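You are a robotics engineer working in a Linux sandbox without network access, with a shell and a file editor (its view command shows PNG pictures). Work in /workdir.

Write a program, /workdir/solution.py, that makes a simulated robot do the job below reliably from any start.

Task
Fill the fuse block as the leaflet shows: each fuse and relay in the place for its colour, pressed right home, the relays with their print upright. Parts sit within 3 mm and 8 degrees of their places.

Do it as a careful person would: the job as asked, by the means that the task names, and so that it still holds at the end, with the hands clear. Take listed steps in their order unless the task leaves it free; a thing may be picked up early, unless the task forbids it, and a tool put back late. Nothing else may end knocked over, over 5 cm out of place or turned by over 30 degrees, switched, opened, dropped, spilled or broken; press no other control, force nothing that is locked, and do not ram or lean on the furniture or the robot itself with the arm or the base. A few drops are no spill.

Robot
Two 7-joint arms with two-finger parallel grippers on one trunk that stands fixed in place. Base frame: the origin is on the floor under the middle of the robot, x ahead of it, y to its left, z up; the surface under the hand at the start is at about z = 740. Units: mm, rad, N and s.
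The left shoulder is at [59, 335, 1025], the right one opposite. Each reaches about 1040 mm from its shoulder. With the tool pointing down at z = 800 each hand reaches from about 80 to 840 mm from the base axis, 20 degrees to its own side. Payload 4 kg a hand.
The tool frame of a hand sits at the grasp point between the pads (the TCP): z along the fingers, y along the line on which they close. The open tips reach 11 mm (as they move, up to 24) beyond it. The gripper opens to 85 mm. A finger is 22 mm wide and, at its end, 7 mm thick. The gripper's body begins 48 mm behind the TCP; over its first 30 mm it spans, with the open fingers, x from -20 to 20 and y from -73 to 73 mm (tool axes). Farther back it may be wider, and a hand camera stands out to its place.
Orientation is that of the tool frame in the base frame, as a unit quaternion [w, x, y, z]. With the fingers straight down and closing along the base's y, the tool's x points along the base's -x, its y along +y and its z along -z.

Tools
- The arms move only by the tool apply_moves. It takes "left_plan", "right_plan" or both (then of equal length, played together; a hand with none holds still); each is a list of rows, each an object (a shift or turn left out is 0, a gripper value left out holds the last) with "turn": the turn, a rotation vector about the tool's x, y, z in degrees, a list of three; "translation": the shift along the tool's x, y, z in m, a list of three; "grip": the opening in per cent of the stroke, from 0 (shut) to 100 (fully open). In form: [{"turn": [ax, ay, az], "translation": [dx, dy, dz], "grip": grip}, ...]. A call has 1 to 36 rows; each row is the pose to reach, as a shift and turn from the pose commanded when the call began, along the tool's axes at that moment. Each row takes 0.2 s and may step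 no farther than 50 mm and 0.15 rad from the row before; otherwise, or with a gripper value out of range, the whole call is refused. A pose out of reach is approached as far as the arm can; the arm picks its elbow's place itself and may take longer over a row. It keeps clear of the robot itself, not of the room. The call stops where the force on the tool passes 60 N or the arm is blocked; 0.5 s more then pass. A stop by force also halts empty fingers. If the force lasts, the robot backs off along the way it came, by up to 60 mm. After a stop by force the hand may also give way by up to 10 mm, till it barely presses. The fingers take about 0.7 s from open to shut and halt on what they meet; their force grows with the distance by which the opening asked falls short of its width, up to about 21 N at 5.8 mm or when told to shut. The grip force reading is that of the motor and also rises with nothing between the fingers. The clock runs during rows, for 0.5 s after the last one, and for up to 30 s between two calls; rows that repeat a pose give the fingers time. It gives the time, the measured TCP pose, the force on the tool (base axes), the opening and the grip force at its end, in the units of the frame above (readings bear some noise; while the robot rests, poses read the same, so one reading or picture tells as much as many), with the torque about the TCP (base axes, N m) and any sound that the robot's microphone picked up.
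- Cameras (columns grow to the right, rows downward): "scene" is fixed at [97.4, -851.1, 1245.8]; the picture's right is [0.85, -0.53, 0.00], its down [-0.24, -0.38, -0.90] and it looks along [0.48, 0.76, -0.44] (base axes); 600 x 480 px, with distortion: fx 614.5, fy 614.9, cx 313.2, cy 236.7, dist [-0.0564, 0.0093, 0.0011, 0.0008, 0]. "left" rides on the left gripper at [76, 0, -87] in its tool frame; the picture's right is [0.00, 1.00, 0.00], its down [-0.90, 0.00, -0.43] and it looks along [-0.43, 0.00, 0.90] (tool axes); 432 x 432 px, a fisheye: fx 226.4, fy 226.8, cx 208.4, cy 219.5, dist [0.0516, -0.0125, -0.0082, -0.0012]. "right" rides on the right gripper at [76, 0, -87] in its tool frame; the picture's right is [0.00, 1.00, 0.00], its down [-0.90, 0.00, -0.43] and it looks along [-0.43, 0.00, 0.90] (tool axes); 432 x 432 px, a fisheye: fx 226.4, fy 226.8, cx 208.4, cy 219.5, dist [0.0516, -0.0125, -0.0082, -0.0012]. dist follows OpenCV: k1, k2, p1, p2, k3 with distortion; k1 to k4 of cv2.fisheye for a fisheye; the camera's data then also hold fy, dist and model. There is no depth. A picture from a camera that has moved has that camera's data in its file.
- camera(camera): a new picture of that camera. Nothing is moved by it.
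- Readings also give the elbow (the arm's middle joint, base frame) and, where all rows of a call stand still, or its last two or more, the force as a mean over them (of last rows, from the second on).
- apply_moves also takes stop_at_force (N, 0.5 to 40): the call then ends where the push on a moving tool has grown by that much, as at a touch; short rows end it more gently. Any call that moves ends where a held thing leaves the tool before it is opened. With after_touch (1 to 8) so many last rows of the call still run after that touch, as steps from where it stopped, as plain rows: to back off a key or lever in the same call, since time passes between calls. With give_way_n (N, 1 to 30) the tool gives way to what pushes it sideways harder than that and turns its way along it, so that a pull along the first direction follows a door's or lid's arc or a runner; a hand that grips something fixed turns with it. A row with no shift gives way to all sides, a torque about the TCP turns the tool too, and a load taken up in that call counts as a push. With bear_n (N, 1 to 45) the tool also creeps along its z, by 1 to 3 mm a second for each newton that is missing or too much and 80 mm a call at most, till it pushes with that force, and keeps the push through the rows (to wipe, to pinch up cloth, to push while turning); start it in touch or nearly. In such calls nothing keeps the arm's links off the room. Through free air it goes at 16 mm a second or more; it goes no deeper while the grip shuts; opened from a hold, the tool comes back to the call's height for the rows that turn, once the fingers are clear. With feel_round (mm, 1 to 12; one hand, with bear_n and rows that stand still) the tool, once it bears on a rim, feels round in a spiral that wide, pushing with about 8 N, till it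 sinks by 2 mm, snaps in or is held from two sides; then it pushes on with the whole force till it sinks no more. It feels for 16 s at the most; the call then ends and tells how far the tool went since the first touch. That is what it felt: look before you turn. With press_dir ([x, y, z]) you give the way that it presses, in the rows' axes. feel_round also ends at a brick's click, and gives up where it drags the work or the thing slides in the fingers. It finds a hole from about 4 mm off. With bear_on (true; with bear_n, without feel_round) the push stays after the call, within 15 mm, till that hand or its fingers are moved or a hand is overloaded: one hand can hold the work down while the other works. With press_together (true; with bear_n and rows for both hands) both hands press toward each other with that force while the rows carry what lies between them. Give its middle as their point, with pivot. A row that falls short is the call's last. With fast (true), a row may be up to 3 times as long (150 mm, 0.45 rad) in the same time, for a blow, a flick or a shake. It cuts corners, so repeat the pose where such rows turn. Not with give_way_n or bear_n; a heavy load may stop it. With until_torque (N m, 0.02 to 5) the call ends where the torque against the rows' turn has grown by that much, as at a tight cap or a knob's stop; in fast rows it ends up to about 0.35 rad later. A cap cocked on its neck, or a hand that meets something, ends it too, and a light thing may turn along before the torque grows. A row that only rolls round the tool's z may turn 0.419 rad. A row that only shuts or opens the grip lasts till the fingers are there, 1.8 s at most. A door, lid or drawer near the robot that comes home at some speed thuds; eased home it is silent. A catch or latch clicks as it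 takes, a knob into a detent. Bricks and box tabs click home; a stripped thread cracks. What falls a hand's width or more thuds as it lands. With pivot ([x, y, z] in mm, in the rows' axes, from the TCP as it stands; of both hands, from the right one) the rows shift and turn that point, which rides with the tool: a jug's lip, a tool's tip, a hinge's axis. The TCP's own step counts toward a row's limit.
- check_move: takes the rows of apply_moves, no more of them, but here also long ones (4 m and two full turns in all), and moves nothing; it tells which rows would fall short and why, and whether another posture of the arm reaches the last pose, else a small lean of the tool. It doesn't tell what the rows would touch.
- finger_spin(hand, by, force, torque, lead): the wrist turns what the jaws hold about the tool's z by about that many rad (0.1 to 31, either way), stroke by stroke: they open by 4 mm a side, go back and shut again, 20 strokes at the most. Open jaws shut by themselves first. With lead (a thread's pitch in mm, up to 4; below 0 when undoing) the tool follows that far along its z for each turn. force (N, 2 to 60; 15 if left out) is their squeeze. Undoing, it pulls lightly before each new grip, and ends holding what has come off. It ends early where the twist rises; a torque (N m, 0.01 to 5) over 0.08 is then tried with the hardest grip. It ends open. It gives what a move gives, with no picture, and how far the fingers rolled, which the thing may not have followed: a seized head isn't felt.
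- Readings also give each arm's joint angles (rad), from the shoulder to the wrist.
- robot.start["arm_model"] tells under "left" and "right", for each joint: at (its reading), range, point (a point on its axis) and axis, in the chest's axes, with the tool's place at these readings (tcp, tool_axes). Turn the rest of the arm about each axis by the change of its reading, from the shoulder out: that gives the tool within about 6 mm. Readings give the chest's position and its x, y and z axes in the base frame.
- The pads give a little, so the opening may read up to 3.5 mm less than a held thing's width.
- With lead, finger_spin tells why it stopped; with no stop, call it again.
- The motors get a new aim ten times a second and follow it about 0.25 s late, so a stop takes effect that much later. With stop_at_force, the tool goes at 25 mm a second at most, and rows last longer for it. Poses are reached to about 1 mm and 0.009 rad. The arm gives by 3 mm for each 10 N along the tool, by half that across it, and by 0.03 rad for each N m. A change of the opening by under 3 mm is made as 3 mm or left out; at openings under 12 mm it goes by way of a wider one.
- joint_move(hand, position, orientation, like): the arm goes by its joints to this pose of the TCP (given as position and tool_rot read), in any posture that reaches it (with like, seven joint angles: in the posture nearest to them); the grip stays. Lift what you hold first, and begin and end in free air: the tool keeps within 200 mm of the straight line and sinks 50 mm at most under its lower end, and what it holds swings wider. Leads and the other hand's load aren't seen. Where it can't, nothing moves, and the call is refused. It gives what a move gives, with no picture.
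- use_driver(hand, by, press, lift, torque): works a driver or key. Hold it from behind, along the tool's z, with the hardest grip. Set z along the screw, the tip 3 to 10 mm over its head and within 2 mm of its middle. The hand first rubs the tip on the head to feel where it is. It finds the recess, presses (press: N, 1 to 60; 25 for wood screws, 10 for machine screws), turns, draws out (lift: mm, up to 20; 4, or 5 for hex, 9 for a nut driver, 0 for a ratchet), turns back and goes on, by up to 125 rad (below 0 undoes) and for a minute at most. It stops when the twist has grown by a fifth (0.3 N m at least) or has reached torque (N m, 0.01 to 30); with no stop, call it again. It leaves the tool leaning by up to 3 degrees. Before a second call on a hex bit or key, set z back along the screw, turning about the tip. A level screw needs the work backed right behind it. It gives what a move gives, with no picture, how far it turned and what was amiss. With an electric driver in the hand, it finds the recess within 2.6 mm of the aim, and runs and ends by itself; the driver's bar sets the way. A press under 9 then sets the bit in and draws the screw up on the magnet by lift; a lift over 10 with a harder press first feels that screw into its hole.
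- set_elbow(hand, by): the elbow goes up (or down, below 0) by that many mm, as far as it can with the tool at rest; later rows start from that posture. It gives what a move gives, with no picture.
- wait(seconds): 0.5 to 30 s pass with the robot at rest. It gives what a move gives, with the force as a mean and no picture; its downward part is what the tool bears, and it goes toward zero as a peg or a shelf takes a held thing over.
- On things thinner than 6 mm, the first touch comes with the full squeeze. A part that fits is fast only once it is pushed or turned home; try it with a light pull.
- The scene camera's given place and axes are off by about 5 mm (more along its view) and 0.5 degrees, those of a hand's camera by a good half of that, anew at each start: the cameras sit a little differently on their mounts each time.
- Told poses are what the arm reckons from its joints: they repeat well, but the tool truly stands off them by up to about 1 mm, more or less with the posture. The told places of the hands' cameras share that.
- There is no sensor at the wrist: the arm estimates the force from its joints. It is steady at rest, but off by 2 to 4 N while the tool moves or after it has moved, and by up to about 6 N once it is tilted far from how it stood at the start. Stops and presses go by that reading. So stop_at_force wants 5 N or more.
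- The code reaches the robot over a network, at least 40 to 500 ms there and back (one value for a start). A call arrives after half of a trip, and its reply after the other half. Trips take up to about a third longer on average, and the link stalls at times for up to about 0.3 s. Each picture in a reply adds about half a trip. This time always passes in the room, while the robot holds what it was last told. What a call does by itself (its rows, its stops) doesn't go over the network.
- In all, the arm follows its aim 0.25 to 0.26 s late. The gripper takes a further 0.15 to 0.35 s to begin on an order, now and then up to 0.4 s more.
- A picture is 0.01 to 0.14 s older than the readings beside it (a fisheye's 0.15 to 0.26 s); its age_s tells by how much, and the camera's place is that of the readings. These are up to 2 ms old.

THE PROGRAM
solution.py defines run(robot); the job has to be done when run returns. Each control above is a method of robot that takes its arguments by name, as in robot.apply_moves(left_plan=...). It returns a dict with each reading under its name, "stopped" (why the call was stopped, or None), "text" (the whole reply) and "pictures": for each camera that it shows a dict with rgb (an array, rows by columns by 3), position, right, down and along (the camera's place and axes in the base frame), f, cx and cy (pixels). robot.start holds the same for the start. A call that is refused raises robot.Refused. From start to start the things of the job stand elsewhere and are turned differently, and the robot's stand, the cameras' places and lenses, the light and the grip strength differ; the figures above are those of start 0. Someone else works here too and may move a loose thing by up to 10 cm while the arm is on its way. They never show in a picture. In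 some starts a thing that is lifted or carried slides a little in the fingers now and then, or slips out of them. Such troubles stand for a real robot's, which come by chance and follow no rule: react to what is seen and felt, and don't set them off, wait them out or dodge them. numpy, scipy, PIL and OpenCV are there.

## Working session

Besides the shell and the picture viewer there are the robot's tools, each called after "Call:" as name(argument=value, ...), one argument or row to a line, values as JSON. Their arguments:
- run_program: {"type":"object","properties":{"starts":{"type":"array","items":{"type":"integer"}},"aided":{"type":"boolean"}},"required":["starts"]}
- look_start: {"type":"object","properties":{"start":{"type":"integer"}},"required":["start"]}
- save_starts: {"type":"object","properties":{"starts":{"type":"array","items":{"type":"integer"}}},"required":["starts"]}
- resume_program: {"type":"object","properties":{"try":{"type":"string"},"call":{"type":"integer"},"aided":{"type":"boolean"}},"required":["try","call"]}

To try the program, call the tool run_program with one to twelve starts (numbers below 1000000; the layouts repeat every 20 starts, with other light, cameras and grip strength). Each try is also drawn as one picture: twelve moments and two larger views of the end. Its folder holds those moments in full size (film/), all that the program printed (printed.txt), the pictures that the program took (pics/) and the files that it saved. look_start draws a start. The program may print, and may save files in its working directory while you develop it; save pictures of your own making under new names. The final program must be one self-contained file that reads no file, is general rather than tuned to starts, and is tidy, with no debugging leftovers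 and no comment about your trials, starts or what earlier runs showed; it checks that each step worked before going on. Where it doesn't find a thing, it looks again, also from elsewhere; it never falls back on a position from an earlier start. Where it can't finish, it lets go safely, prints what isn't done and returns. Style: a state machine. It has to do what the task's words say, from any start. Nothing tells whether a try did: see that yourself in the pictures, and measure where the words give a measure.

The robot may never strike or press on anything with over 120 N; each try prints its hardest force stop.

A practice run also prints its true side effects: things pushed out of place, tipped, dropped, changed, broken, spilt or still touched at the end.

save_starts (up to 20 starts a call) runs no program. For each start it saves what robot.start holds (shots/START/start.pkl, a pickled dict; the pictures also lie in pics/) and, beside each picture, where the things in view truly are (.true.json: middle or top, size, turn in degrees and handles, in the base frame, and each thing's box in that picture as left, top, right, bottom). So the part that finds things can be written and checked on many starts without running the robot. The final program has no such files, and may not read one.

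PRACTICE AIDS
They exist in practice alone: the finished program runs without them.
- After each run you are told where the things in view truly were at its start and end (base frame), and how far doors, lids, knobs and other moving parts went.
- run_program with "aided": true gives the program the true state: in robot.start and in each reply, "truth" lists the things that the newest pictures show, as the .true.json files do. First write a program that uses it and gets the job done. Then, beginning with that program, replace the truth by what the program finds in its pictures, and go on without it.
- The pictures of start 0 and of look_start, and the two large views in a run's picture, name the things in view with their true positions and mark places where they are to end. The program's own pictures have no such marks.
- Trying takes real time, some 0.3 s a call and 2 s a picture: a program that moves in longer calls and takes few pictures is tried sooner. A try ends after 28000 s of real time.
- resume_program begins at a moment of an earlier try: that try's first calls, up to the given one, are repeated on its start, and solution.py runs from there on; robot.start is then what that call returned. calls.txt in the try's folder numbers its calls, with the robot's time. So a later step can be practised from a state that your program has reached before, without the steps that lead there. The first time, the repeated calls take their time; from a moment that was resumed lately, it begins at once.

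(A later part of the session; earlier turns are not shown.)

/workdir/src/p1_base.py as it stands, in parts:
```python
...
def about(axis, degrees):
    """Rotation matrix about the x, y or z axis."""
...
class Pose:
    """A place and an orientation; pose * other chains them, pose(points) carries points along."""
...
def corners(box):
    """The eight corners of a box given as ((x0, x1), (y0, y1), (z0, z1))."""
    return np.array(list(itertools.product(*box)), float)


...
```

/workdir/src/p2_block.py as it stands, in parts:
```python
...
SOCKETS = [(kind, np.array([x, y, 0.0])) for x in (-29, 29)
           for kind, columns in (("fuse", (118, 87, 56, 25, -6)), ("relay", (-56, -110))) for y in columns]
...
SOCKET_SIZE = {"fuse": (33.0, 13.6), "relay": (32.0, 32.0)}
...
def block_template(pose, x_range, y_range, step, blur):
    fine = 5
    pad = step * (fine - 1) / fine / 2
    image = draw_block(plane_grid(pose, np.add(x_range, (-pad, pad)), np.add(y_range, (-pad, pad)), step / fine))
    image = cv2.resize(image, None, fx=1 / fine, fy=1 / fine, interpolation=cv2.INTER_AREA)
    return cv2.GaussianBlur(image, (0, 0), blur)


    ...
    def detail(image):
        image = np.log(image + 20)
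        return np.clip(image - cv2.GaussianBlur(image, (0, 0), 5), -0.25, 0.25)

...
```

View /workdir/v/t.png

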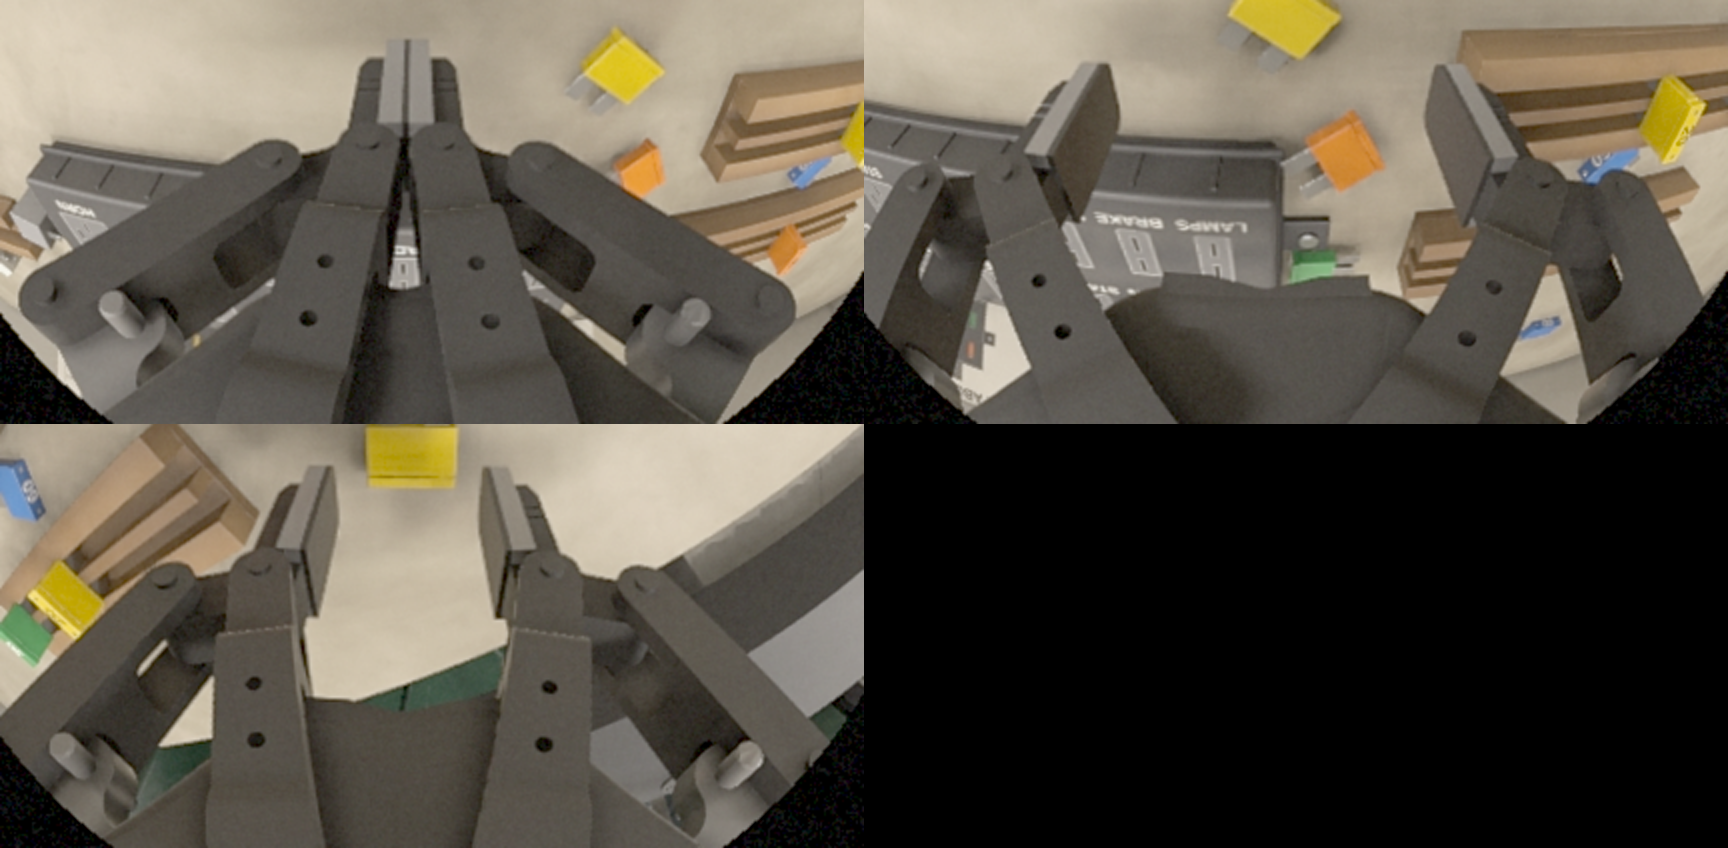

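```bash
cat /tmp/bash_jobs.1000/562f86d3fff7/stdout; cat /tmp/bash_jobs.1000/562f86d3fff7/stderr; cat /tmp/bash_jobs.1000/562f86d3fff7/rc; kill -- -$(cat /tmp/bash_jobs.1000/562f86d3fff7/pid); cd /workdir; ls; nproc
```

```text
ba0.py
dev.py
e1.py
e2.py
e3.py
e4.py
e5.py
geo.py
lib0.py
mont.py
pics
runs
shots
solution.py
src
start0
t1.py
truth.py
v
2cat: /tmp/bash_jobs.1000/562f86d3fff7/rc: No such file or directory
```

```bash
cd /workdir; cat src/p1_base.py; cat src/p2_block.py; cat dev.py t1.py truth.py mont.py
```

```text
"""Fill a fuse block as its leaflet shows, with two arms and their hand cameras.

Lengths are in mm, forces in N, angles in degrees (joint angles in rad).
"""
import itertools
import math

import cv2
import numpy as np
from scipy import ndimage
from scipy.optimize import least_squares, linear_sum_assignment
from scipy.spatial.transform import Rotation

HANDS = ("left", "right")
OTHER = {"left": "right", "right": "left"}
UP = np.array([0.0, 0.0, 1.0])
NOMINAL_TABLE = 740.0


class Trouble(Exception):
    """A step did not work out as planned."""


# ------------------------------------------------------------------ geometry

def about(axis, degrees):
    """Rotation matrix about the x, y or z axis."""
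    c, s = math.cos(math.radians(degrees)), math.sin(math.radians(degrees))
    i, j = {"x": (1, 2), "y": (2, 0), "z": (0, 1)}[axis]
    rot = np.eye(3)
    rot[i, i], rot[i, j], rot[j, i], rot[j, j] = c, -s, s, c
    return rot


def from_rotvec(vector):
    return cv2.Rodrigues(np.asarray(vector, float))[0]


def to_rotvec(rot):
    return Rotation.from_matrix(rot).as_rotvec()


def heading(vector):
    return math.degrees(math.atan2(vector[1], vector[0]))


def wrap(degrees, period=360.0):
    return (degrees + period / 2) % period - period / 2


def level(degrees):
    """Level unit vector with this heading."""
    return about("z", degrees)[:, 0]


def downward(camera_heading):
    """Tool orientation with the fingers down and the camera standing out toward this heading."""
    return about("z", camera_heading) @ np.diag([1.0, -1.0, -1.0])


class Pose:
    """A place and an orientation; pose * other chains them, pose(points) carries points along."""

    def __init__(self, pos=(0, 0, 0), rot=None):
        self.pos = np.array(pos, float)
        self.rot = np.eye(3) if rot is None else np.array(rot, float)

    def __call__(self, points):
        return np.asarray(points, float) @ self.rot.T + self.pos

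    def __mul__(self, other):
        return Pose(self(other.pos), self.rot @ other.rot)

    def inverse(self):
        return Pose(-self.rot.T @ self.pos, self.rot.T)

    def local(self, points):
        return (np.asarray(points, float) - self.pos) @ self.rot

    def shifted(self, shift):
        return Pose(self.pos + shift, self.rot)

    def at_height(self, z):
        return Pose([self.pos[0], self.pos[1], z], self.rot)

    def nudged(self, step):
        """Moved along and turned about its own axes by six numbers (mm, degrees)."""
        return self * Pose(step[:3], from_rotvec(np.radians(step[3:])))


def corners(box):
    """The eight corners of a box given as ((x0, x1), (y0, y1), (z0, z1))."""
    return np.array(list(itertools.product(*box)), float)


# ------------------------------------------------------------------ gripper

STROKE = 85.0


def tip_reach(opening):
    """How far the fingertips reach beyond the TCP at this opening."""
    return math.sqrt(57.2 ** 2 - (opening / 2 - 5.3) ** 2) - 33.3


def finger_boxes(opening):
    """Pads, their backs and the links of both fingers, in the tool frame."""
    half, tip = opening / 2, tip_reach(opening)
    one = [((-11, 11), (half, half + 7.5), (tip - 38, tip)),
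           ((-8, 8), (half, half + 14), (tip - 38, tip - 5)),
           ((-19, 19), (half - 1, half + 18), (tip - 50, tip - 38)),
           ((-14, 14), (half, half + 34), (tip - 56, tip - 38))]
    return one + [(x, (-y[1], -y[0]), z) for x, y, z in one]


# ------------------------------------------------------------------ pictures

class View:
    """A hand camera's picture, with the tool's pose and the camera's place on the tool."""

    def __init__(self, picture, arm):
        self.rgb = np.ascontiguousarray(picture["rgb"])
        self.focal = np.array([picture["f"], picture.get("fy", picture["f"])], float)
        self.centre = np.array([picture["cx"], picture["cy"]], float)
        self.dist = np.array(picture["dist"], float)
        axes = np.array([picture["right"], picture["down"], picture["along"]], float).T
        self.told = Pose(picture["position"], Rotation.from_matrix(axes).as_matrix())
        self.hand, self.tool, self.opening = arm.hand, arm.pose, arm.opening
        self.correct(arm.mount_error)

    def correct(self, mount_error):
        """Take the camera's mounting error into account and mark what the gripper hides."""
        self.camera = self.told.nudged(mount_error)
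        rows, columns = self.rgb.shape[:2]
        hidden = np.zeros((rows, columns), np.uint8)
        half, tip = self.opening / 2, tip_reach(self.opening)
        body = [((-20, 20), (-40, 40), (-75, -47))]
        for side in (-1, 1):
            body += [((-20, 20), sorted((side * near, side * far)), (-75, tip - depth))
                     for near, far, depth in ((half - 3, half + 40, 50), (min(half, 25) - 3, 75, 62))]
        for box in finger_boxes(self.opening) + body:
            points = corners(box)
            points = np.vstack([(a + b) / 2 for a in points for b in points])
            outline = cv2.convexHull(np.round(self.project(self.tool(points))).astype(np.int32))
            cv2.fillConvexPoly(hidden, outline, 1)
        v, u = np.mgrid[:rows, :columns]
        hidden[np.hypot(u - self.centre[0], v - self.centre[1]) > 1.12 * self.focal[0]] = 1
        self.clear = 1 - cv2.dilate(hidden, np.ones((5, 5), np.uint8))

    def project(self, points, camera=None):
        """Pixel places of points given in the base frame."""
        local = (camera or self.camera).local(points)
        radius = np.hypot(local[..., 0], local[..., 1]) + 1e-9
        angle = np.minimum(np.arctan2(radius, local[..., 2]), 1.6)
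        scale = angle * np.polyval([*self.dist[::-1], 1.0], angle ** 2) / radius
        return local[..., :2] * scale[..., None] * self.focal + self.centre

    def rays(self, pixels):
        """Unit directions, in the base frame, in which these pixels look."""
        flat = (np.asarray(pixels, float) - self.centre) / self.focal
        bent = np.hypot(flat[..., 0], flat[..., 1]) + 1e-9
        angle = bent.copy()
        for _ in range(6):
            angle = bent / np.polyval([*self.dist[::-1], 1.0], angle ** 2)
        local = np.concatenate([flat * (np.sin(angle) / bent)[..., None], np.cos(angle)[..., None]], -1)
        return local @ self.camera.rot.T

    def on_height(self, pixels, z):
        """Where these pixels' rays meet the level plane at height z."""
        rays = self.rays(pixels)
        return self.camera.pos + rays * ((z - self.camera.pos[2]) / np.minimum(rays[..., 2:], -1e-3))

    def sample(self, points, image=None):
        """The image's values at a grid of points, and whether the gripper leaves each in sight."""
        places = self.project(points).astype(np.float32)
        image = self.rgb if image is None else image
        values = cv2.remap(image, places, None, cv2.INTER_LINEAR)
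        return values, cv2.remap(self.clear, places, None, cv2.INTER_NEAREST) > 0


def plane_grid(pose, x_range, y_range, step):
    """Points of a pose's xy plane; rows run along its x, columns along its y."""
    x = np.arange(x_range[0], x_range[1] + step / 2, step)
    y = np.arange(y_range[0], y_range[1] + step / 2, step)
    return pose.pos + x[:, None, None] * pose.rot[:, 0] + y[None, :, None] * pose.rot[:, 1]


# ------------------------------------------------------------------ arms

class Chain:
    """An arm's kinematics, used to choose postures with the elbow up and in line with the hand."""

    def __init__(self, model, chest):
        self.at = np.array(model["at"])
        self.limit = np.array(model["range"])
        self.points = chest(model["point"])
        self.axes = np.array(model["axis"]) @ chest.rot.T
        self.tool = chest * Pose(model["tcp"], Rotation.from_matrix(np.array(model["tool_axes"]).T).as_matrix())
        self.shoulder = self.points[1]
        self.wrist_length = np.linalg.norm(self.tool.pos - self.points[5])

    def forward(self, angles):
        """The tool's pose at these joint angles, and its Jacobian (mm and rad for each rad)."""
        carry, points, axes = Pose(), [], []
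        for point, axis, turn in zip(self.points, self.axes, angles - self.at):
            points.append(carry(point))
            axes.append(carry.rot @ axis)
            rot = from_rotvec(axis * turn)
            carry = carry * Pose(point - rot @ point, rot)
        tool = carry * self.tool
        return tool, np.vstack([np.cross(axes, tool.pos - np.array(points)).T, np.array(axes).T])

    def stretch(self, pose):
        """Distance from the shoulder to the wrist with the tool at this pose."""
        return np.linalg.norm(pose.pos - pose.rot[:, 2] * self.wrist_length - self.shoulder)

    def posture(self, pose, now):
        """Joint angles that reach the pose, clear of the joints' ends and near to now; None if none do."""
        wrist = pose.pos - pose.rot[:, 2] * self.wrist_length - self.shoulder
        swing = math.atan2(wrist[1], wrist[0]) * np.sign(self.axes[0][2])
        margin = np.array([0.3, 0.3, 0.3, 0.1, 0.3, 0.2, 0.3])
        low, high = self.limit[:, 0] + margin, self.limit[:, 1] - margin
        weight = np.array([1, 1, 1, 300, 300, 300.0])
        best, best_cost = None, math.inf
        for forearm, roll in itertools.product((0.0, -1.3, 1.3), (-2.0, 0.0, 2.0)):
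            angles = np.array([swing, 0.7, 0.0, 1.5, forearm, 1.0, roll])
            for _ in range(25):
                tool, jacobian = self.forward(angles)
                miss = np.r_[pose.pos - tool.pos, to_rotvec(pose.rot @ tool.rot.T)] * weight
                excess = np.clip(angles, low, high) - angles
                rows = np.vstack([jacobian * weight[:, None], np.diag(60.0 * (excess != 0)),
                                  5 * np.eye(7)[2], 2 * np.eye(7)])
                step = np.linalg.lstsq(rows, np.r_[miss, 60 * excess, -5 * angles[2], np.zeros(7)], rcond=None)[0]
                angles = angles + step / max(1.0, np.abs(step).max() / 0.6)
                if np.abs(step).max() < 0.003:
                    break
            if np.linalg.norm(miss) < 4 and np.abs(excess).max() < 0.1 and angles[5] > 0:
                cost = 4 * abs(angles[2]) + abs(angles[4]) + 0.15 * np.abs(angles - now).sum()
                if cost < best_cost:
                    best, best_cost = angles, cost
            if best_cost < 1.2:
                break
        return best


class Arm:
    """One arm with its gripper and camera. It keeps track of the commanded pose, which rows start from."""

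    def __init__(self, robot, hand, readings):
        self.robot, self.hand, self.readings = robot, hand, readings
        chest = Pose(readings["chest position"], np.array(readings["chest axes"]).T)
        self.chain = Chain(readings["arm_model"][hand], chest)
        self.mount_error = np.zeros(6)
        self.aim = self.pose

    @property
    def pose(self):
        w, x, y, z = self.readings[self.hand + "_tool_rot"]
        return Pose(self.readings[self.hand + "_position"], Rotation.from_quat([x, y, z, w]).as_matrix())

    @property
    def opening(self):
        return self.readings[self.hand + "_opening"]

    @property
    def angles(self):
        return np.array(self.readings[self.hand + "_joint angles"])

    def _play(self, poses, opening=None, **options):
        """Send these poses as one call's rows and return the reply."""
        rows = []
        for pose in poses:
            step = self.aim.inverse() * pose
            rows.append({"translation": (step.pos / 1000).tolist(), "turn": np.degrees(to_rotvec(step.rot)).tolist()})
            if opening is not None:
                rows[-1]["grip"] = float(np.clip(100 * opening / STROKE, 0, 100))
        reply = self.robot.apply_moves(**{self.hand + "_plan": rows}, **options)
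        self.readings.update(reply)
        if not reply["stopped"]:
            self.aim = poses[-1]
        elif "measured" in reply["stopped"]:
            self.aim = self.pose
        else:
            self.aim = Pose(self.pose.pos, poses[-1].rot)
        return reply

    def _line(self, start, goal, step):
        turn = to_rotvec(start.rot.T @ goal.rot)
        count = max(1, math.ceil(np.linalg.norm(goal.pos - start.pos) / step), math.ceil(np.linalg.norm(turn) / 0.12))
        return [Pose(start.pos + (goal.pos - start.pos) * k / count, start.rot @ from_rotvec(turn * k / count))
                for k in range(1, count + 1)]

    def move(self, *goals, opening=None, step=40.0):
        """Go through free air, straight from goal to goal, and come to rest."""
        for _ in range(2):
            poses = []
            for goal in goals:
                poses += self._line(poses[-1] if poses else self.aim, goal, step)
            poses.append(poses[-1])
            for first in range(0, len(poses), 36):
                reply = self._play(poses[first:first + 36], opening)
                if reply["stopped"]:
                    raise Trouble(f"the {self.hand} arm was stopped: {reply['stopped']}")
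            if np.linalg.norm(self.pose.pos - goals[-1].pos) < 3.5:
                return
            self.aim, goals = self.pose, goals[-1:]
        raise Trouble(f"the {self.hand} arm fell short of its goal")

    def touch(self, goal, force=6.0, step=4.0):
        """Go straight toward the goal till the force has grown by so much; tell whether it did."""
        poses = self._line(self.aim, goal, step)
        for first in range(0, len(poses), 36):
            if self._play(poses[first:first + 36], stop_at_force=force)["stopped"]:
                return True
        return False

    def grip(self, opening):
        """Drive the fingers to this opening and return the one that they reach."""
        self._play([self.aim], opening)
        return self.opening

    def travel(self, goal):
        """Go by the joints to a pose in free air, into the posture that keeps the elbow in line."""
        like = self.chain.posture(goal, self.angles)
        if like is None:
            raise Trouble(f"the {self.hand} arm has no posture for {np.round(goal.pos)}")
        x, y, z, w = Rotation.from_matrix(goal.rot).as_quat()
        try:
            reply = self.robot.joint_move(hand=self.hand, position=goal.pos.tolist(),
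                                          orientation=[float(w), float(x), float(y), float(z)], like=like.tolist())
        except self.robot.Refused as refusal:
            raise Trouble(f"the {self.hand} arm can't travel to {np.round(goal.pos)}: {refusal}") from refusal
        self.readings.update(reply)
        self.aim = self.pose if reply["stopped"] else goal
        if reply["stopped"]:
            raise Trouble(f"the {self.hand} arm was stopped: {reply['stopped']}")

    def look(self):
        return View(self.robot.camera(camera=self.hand)["pictures"][self.hand], self)


# ------------------------------------------------------------------ the block

# The block's frame lies in its top face, midway between the rows, with x toward the far row.
BLOCK_HEIGHT = 34.0
BLOCK_TOP = ((-64, 56), (-140, 140))
SOCKETS = [(kind, np.array([x, y, 0.0])) for x in (-29, 29)
           for kind, columns in (("fuse", (118, 87, 56, 25, -6)), ("relay", (-56, -110))) for y in columns]
SLOTS = {"fuse": [(-8.1, 0, 9.4, 2.2), (8.1, 0, 9.4, 2.2)],
         "relay": [(0, -8.4, 7.6, 2.2), (0, 8.4, 7.6, 2.2), (-8.4, 0, 7.6, 2.2), (8.4, 0, 2.2, 7.6)]}
SOCKET_SIZE = {"fuse": (33.0, 13.6), "relay": (32.0, 32.0)}


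def draw_block(points):
    """Brightness of the empty block's top at these points of its frame."""
    x, y = points[..., 0], points[..., 1]
    image = np.full(x.shape, 170, np.float32)

    def paint(at_x, at_y, size_x, size_y, value):
        image[(np.abs(x - at_x) < size_x / 2) & (np.abs(y - at_y) < size_y / 2)] = value

    paint(*np.mean(BLOCK_TOP, 1), *np.ptp(BLOCK_TOP, 1), 55)
    for kind, (at_x, at_y, _) in SOCKETS:
        size = np.array(SOCKET_SIZE[kind])
        paint(at_x, at_y, *size, 150)
        paint(at_x, at_y, *(size - 1), 90)
        paint(at_x - 24.5, at_y, 5, 26, 120)
        for dx, dy, size_x, size_y in SLOTS[kind]:
            paint(at_x + dx, at_y + dy, size_x + 1.2, size_y + 1.2, 130)
            paint(at_x + dx, at_y + dy, size_x, size_y, 15)
    return image


def block_template(pose, x_range, y_range, step, blur):
    fine = 5
    pad = step * (fine - 1) / fine / 2
    image = draw_block(plane_grid(pose, np.add(x_range, (-pad, pad)), np.add(y_range, (-pad, pad)), step / fine))
    image = cv2.resize(image, None, fx=1 / fine, fy=1 / fine, interpolation=cv2.INTER_AREA)
    return cv2.GaussianBlur(image, (0, 0), blur)


def grey(image):
    return np.asarray(image, np.float32).mean(-1)


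def peak(scores):
    """Place (row, column) of the highest score, to a fraction of a cell, and that score."""
    row, column = np.unravel_index(np.argmax(scores), scores.shape)
    if not (0 < row < scores.shape[0] - 1 and 0 < column < scores.shape[1] - 1):
        return np.array([row, column], float), -1.0
    shift = [(a - c) / (2 * (a - 2 * b + c) - 1e-9)
             for a, b, c in (scores[row - 1:row + 2, column], scores[row, column - 1:column + 2])]
    return np.array([row, column]) + shift, float(scores[row, column])


def find_block(views, table):
    """Rough pose of the block, from the pattern of its sockets; None if it isn't seen."""
    step, best, best_score = 2.0, None, 0.3

    def detail(image):
        image = np.log(image + 20)
        return np.clip(image - cv2.GaussianBlur(image, (0, 0), 5), -0.25, 0.25)

    points = plane_grid(Pose([0, 0, table + BLOCK_HEIGHT]), (150, 950), (-600, 600), step)
    maps = []
    for view in views:
        image, seen = view.sample(points)
        maps.append(detail(grey(image)) * cv2.erode(seen.astype(np.uint8), np.ones((5, 5))))
        maps[-1][::2, ::2] += 0.02
    for yaw in range(-45, 46, 3):
        extent = np.abs(corners(((-74, 74), (-150, 150), (0,))) @ about("z", yaw).T).max(0)[:2] // step * step
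        template = detail(block_template(Pose(rot=about("z", -yaw)), *np.outer(extent, (-1, 1)), step, 0.8))
        for image in maps:
            place, score = peak(cv2.matchTemplate(image, template, cv2.TM_CCOEFF_NORMED))
            if score > best_score:
                best, best_score = Pose(points[0, 0] + [*(place * step + extent), 0], about("z", yaw)), score
    return best


def sight_sockets(view, block, empty, reach):
    """The pixels at which this view shows the middles of the empty sockets, by socket number."""
    step, found = 0.5, {}
    for number in empty:
        kind, middle = SOCKETS[number]
        half_x, half_y = np.ceil(np.array(SOCKET_SIZE[kind]) / 2) + 2
        spot = block * Pose(middle)
        distance = np.linalg.norm(spot.pos - view.camera.pos)
        if view.camera.pos[2] - spot.pos[2] < 0.55 * distance:
            continue
        image, seen = view.sample(plane_grid(spot, (-half_x - reach, half_x + reach),
                                             (-half_y - reach, half_y + reach), step))
        border = int(reach / step)
        if not seen[border:-border, border:-border].all():
            continue
        blur = 0.9 * distance / view.focal[0] / step
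        template = block_template(Pose(middle), (-half_x, half_x), (-half_y, half_y), step, blur)
        place, score = peak(cv2.matchTemplate(grey(image), template, cv2.TM_CCOEFF_NORMED))
        if score > 0.7:
            found[number] = view.project(spot([*(place * step - reach), 0]))
    return found


def fit_block(views, block, empty, mount_error=None, reach=4.0):
    """The block's place and turn on its level, from its empty sockets; None if too few are seen.

    With mount_error, the camera's mounting error is fitted too, and returned along with the pose.
    """
    sights = [(view, sight_sockets(view, block, empty, reach)) for view in views]
    sights = [(view, np.array([SOCKETS[n][1] for n in found]), np.array(list(found.values())))
              for view, found in sights if found]
    if sum(len(pixels) for _, _, pixels in sights) < (2 if mount_error is None else 20):
        return None

    def placed(values):
        return block.nudged([values[0], values[1], 0, 0, 0, values[2]])

    def misses(values):
        pose, own = placed(values), values[3:]
        terms = [(view.project(pose(points), view.told.nudged(own) if len(own) else None) - pixels).ravel()
                 for view, points, pixels in sights]
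        return np.concatenate(terms + [own * np.repeat([0.1, 1.0], len(own) // 2)])

    start = np.zeros(3) if mount_error is None else np.r_[np.zeros(3), mount_error]
    fit = least_squares(misses, start, loss="soft_l1", f_scale=0.5, diff_step=None, x_scale=1.0)
    return placed(fit.x) if mount_error is None else (placed(fit.x), fit.x[3:])
import pickle,glob,sys,time,os
import numpy as np, cv2
np.set_printoptions(precision=2,suppress=True,linewidth=200)
exec(''.join(open(f).read() for f in sorted(glob.glob('/workdir/src/p*.py'))))
from mont import mont
from geo import save
from truth import things
def start(s):
    d=pickle.load(open(f'/workdir/shots/{s}/start.pkl','rb'))
    arms={h:Arm(None,h,d) for h in HANDS}
    return d,arms,{h:View(d['pictures'][h],arms[h]) for h in HANDS}
from dev import *
for s in range(20):
    d,arms,V=start(s); t=time.time()
    b=find_block(V.values(),740); 
    b2=fit_block([V['right']],b,range(14),reach=6)
    print(s,b.pos,round(heading(b.rot[:,0]),1),b2 and (b2.pos,round(heading(b2.rot[:,0]),1)),round(time.time()-t,2))
d,arms,V=start(0)
for h in HANDS:
  for hd in range(-180,180,45):
    t=time.time(); q=arms[h].chain.posture(Pose([500,-100,860],downward(hd)),arms[h].angles); print(h,hd,q,round(time.time()-t,2))
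ims=[]
for f,h in (('runs/005_start0/closed.pkl','left'),('runs/007_start0/p0.pkl','left'),('runs/004_start0/a11.pkl','left')):
    pic=pickle.load(open(f,'rb'))['pictures'][h]
    a=arms[h]; ax=np.array([pic['right'],pic['down'],pic['along']]).T
    mount=V[h].tool.inverse()*V[h].told
    tool=Pose(pic['position'],ax)*mount.inverse()
    class F: hand=h; pose=tool; opening={'closed.pkl':0,'p0.pkl':40.8,'a11.pkl':85}[f.split('/')[-1]]; mount_error=np.zeros(6)
    v=View(pic,F); im=(255*(v.rgb/255.)**.5).astype('uint8'); im[v.clear==0,0]=255; ims.append(im)
mont(ims,'v/t.png',3,1.2)
import json
def things(s):
    out={}
    for c in ('scene','right','left'):
        for t in json.load(open(f'/workdir/shots/{s}/pics/000_{c}.true.json'))['things']:
            out[(t['name'],tuple(t['centre']))]=t
    return list(out.values())
if __name__=='__main__':
    import pickle
    for s in range(20):
        d=pickle.load(open(f'/workdir/shots/{s}/start.pkl','rb'))
        print('start',s,'L',d['left_position'],'R',d['right_position'],'chest',d['chest position'])
        print('   '+'; '.join(f"{t['name'].replace(' fuse','F').replace(' relay','R')} {int(t['centre'][0])},{int(t['centre'][1])},{int(t['centre'][2])} y{int(t['yaw'])} t{t['tilt']}" for t in sorted(things(s),key=lambda t:t['name'].split()[::-1])))
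import sys,pickle,numpy as np,cv2
from geo import *
def mont(ims,out,cols=3,scale=1.0,labels=None):
    ims=[cv2.resize(i,None,fx=scale,fy=scale,interpolation=cv2.INTER_CUBIC if scale>1 else cv2.INTER_AREA) if scale!=1 else i.copy() for i in ims]
    ims=[np.dstack([i]*3) if i.ndim==2 else i for i in ims]
    h=max(i.shape[0] for i in ims); w=max(i.shape[1] for i in ims)
    rows=-(-len(ims)//cols); M=np.zeros((rows*h,cols*w,3),np.uint8)
    for k,i in enumerate(ims):
        i=np.ascontiguousarray(i)
        if labels: cv2.putText(i,str(labels[k]),(3,12),0,.42,(255,0,255),1)
        M[k//cols*h:k//cols*h+i.shape[0],k%cols*w:k%cols*w+i.shape[1]]=i
    save(out,M)
if __name__=='__main__':
    d=sys.argv[1]; sc=float(sys.argv[2]); cols=int(sys.argv[3]); names=sys.argv[4:]
    mont([load(f'{d}/{n}.pkl')['rgb'] for n in names],'v/t.png',cols,sc,names)
```

```bash
cd /workdir; python3 - <<'E'
s=open('src/p2_block.py').read()
a=s.index("    for yaw in range(-45, 46, 3):")
b=s.index("        for image in maps:")
s=s[:a]+'''    upright = detail(block_template(Pose(), (-170, 170), (-170, 170), step, 0.8))
    middle = upright.shape[0] // 2
    for yaw in range(-30, 31, 3):
        extent = np.abs(corners(((-74, 74), (-150, 150), (0,))) @ about("z", yaw).T).max(0)[:2] // step
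        rows, columns = (slice(middle - int(half), middle + int(half) + 1) for half in extent)
        turned = cv2.warpAffine(upright, cv2.getRotationMatrix2D((middle, middle), yaw, 1), upright.shape)
        template = turned[rows, columns]
'''+s[b:]
s=s.replace("Pose(points[0, 0] + [*(place * step + extent), 0]","Pose(points[0, 0] + [*(place + extent) * step, 0]")
s=s.replace('''        template = block_template(Pose(middle), (-half_x, half_x), (-half_y, half_y), step, blur)
''','''        template = cv2.GaussianBlur(SOCKET_TEMPLATES[kind], (0, 0), blur)
''')
s=s.replace('''def grey(image):''','''SOCKET_TEMPLATES = {kind: block_template(Pose(middle), *np.outer(np.ceil(np.array(SOCKET_SIZE[kind]) / 2) + 2, (-1, 1)), 0.5, 0.3)
                    for kind, middle in SOCKETS[4:6]}


def grey(image):''')
open('src/p2_block.py','w').write(s)
E
timeout 500 python3 t1.py
```

```text
0 [ 530.2  -120.44  774.  ] 0.0 (array([ 529.61, -120.42,  774.  ]), 0.4) 2.43
1 [233.96 271.19 774.  ] 0.0 None 1.86
2 [526.93 -20.51 774.  ] 0.0 (array([526.19, -20.93, 774.  ]), -0.1) 2.08
3 [530.19 -67.73 774.  ] 0.0 (array([529.08, -68.34, 774.  ]), 0.3) 2.04
4 [ 582.53 -119.83  774.  ] 0.0 (array([ 580.97, -120.12,  774.  ]), -0.5) 1.86
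5 [478.74 -19.41 774.  ] 0.0 (array([478.53, -19.57, 774.  ]), 0.3) 2.14
6 [480.89 -21.6  774.  ] 0.0 (array([480.02, -21.9 , 774.  ]), -0.1) 1.99
7 [577.96  30.37 774.  ] 0.0 (array([576.34,  30.09, 774.  ]), -0.8) 2.15
8 [ 573.54 -118.41  774.  ] 0.0 (array([ 572.34, -119.13,  774.  ]), 0.3) 1.99
9 [ 331.81 -238.75  774.  ] 0.0 None 2.04
10 [583.56 -68.54 774.  ] 0.0 (array([582.74, -68.97, 774.  ]), 0.1) 1.87
11 [526.78 -17.37 774.  ] 0.0 (array([525.79, -17.97, 774.  ]), -0.1) 1.87
12 [ 577.86 -118.55  774.  ] 0.0 (array([ 576.91, -118.8 ,  774.  ]), -0.2) 1.97
13 [576.78  84.39 774.  ] 0.0 (array([575.13,  84.31, 774.  ]), 0.1) 1.91
14 [478.4   75.55 774.  ] 0.0 (array([477.47,  75.11, 774.  ]), 0.3) 1.86
15 [480.71  30.09 774.  ] 0.0 (array([479.21,  29.97, 774.  ]), -0.7) 1.96
16 [578.95 -72.25 774.  ] 0.0 (array([577.6 , -72.47, 774.  ]), 0.0) 1.92
17 [529.45 -71.87 774.  ] 0.0 (array([528.89, -72.17, 774.  ]), 0.3) 2.02
18 [ 525.74 -121.87  774.  ] 0.0 (array([ 524.66, -122.29,  774.  ]), -0.8) 1.91
19 [526.6   79.86 774.  ] 0.0 (array([525.51,  79.6 , 774.  ]), 0.2) 1.89
left -180 [ 0.77  0.88 -0.    1.08  0.    1.17  2.37] 0.05
left -135 [ 0.77  0.88 -0.    1.08  0.    1.17  1.58] 0.03
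left -90 [ 0.77  0.88 -0.    1.09  0.    1.17  0.8 ] 0.02
left -45 [ 0.77  0.88 -0.    1.09  0.    1.17  0.01] 0.03
left 0 [ 0.77  0.88 -0.    1.09  0.    1.17 -0.77] 0.0
left 45 [ 0.77  0.88 -0.    1.09  0.    1.17 -1.56] 0.0
left 90 [ 0.77  0.88  0.    1.09 -0.    1.17 -2.34] 0.0
left 135 [ 0.45  1.02 -0.8   1.07  0.68  1.3   2.77] 0.05
right -180 [ 0.48  0.63 -0.    1.6   0.    0.9   2.66] 0.01
right -135 [ 0.56  0.63  0.12  1.61 -0.09  0.91 -2.76] 0.05
right -90 [ 0.48  0.63  0.    1.6  -0.    0.9  -2.05] 0.0
right -45 [ 0.48  0.63 -0.    1.6   0.    0.9  -1.26] 0.0
right 0 [ 0.48  0.63 -0.    1.6   0.    0.9  -0.48] 0.0
right 45 [ 0.48  0.63 -0.    1.6   0.    0.9   0.31] 0.01
right 90 [ 0.48  0.63 -0.    1.6   0.    0.9   1.09] 0.01
right 135 [ 0.48  0.63 -0.    1.6   0.    0.9   1.88] 0.02
```

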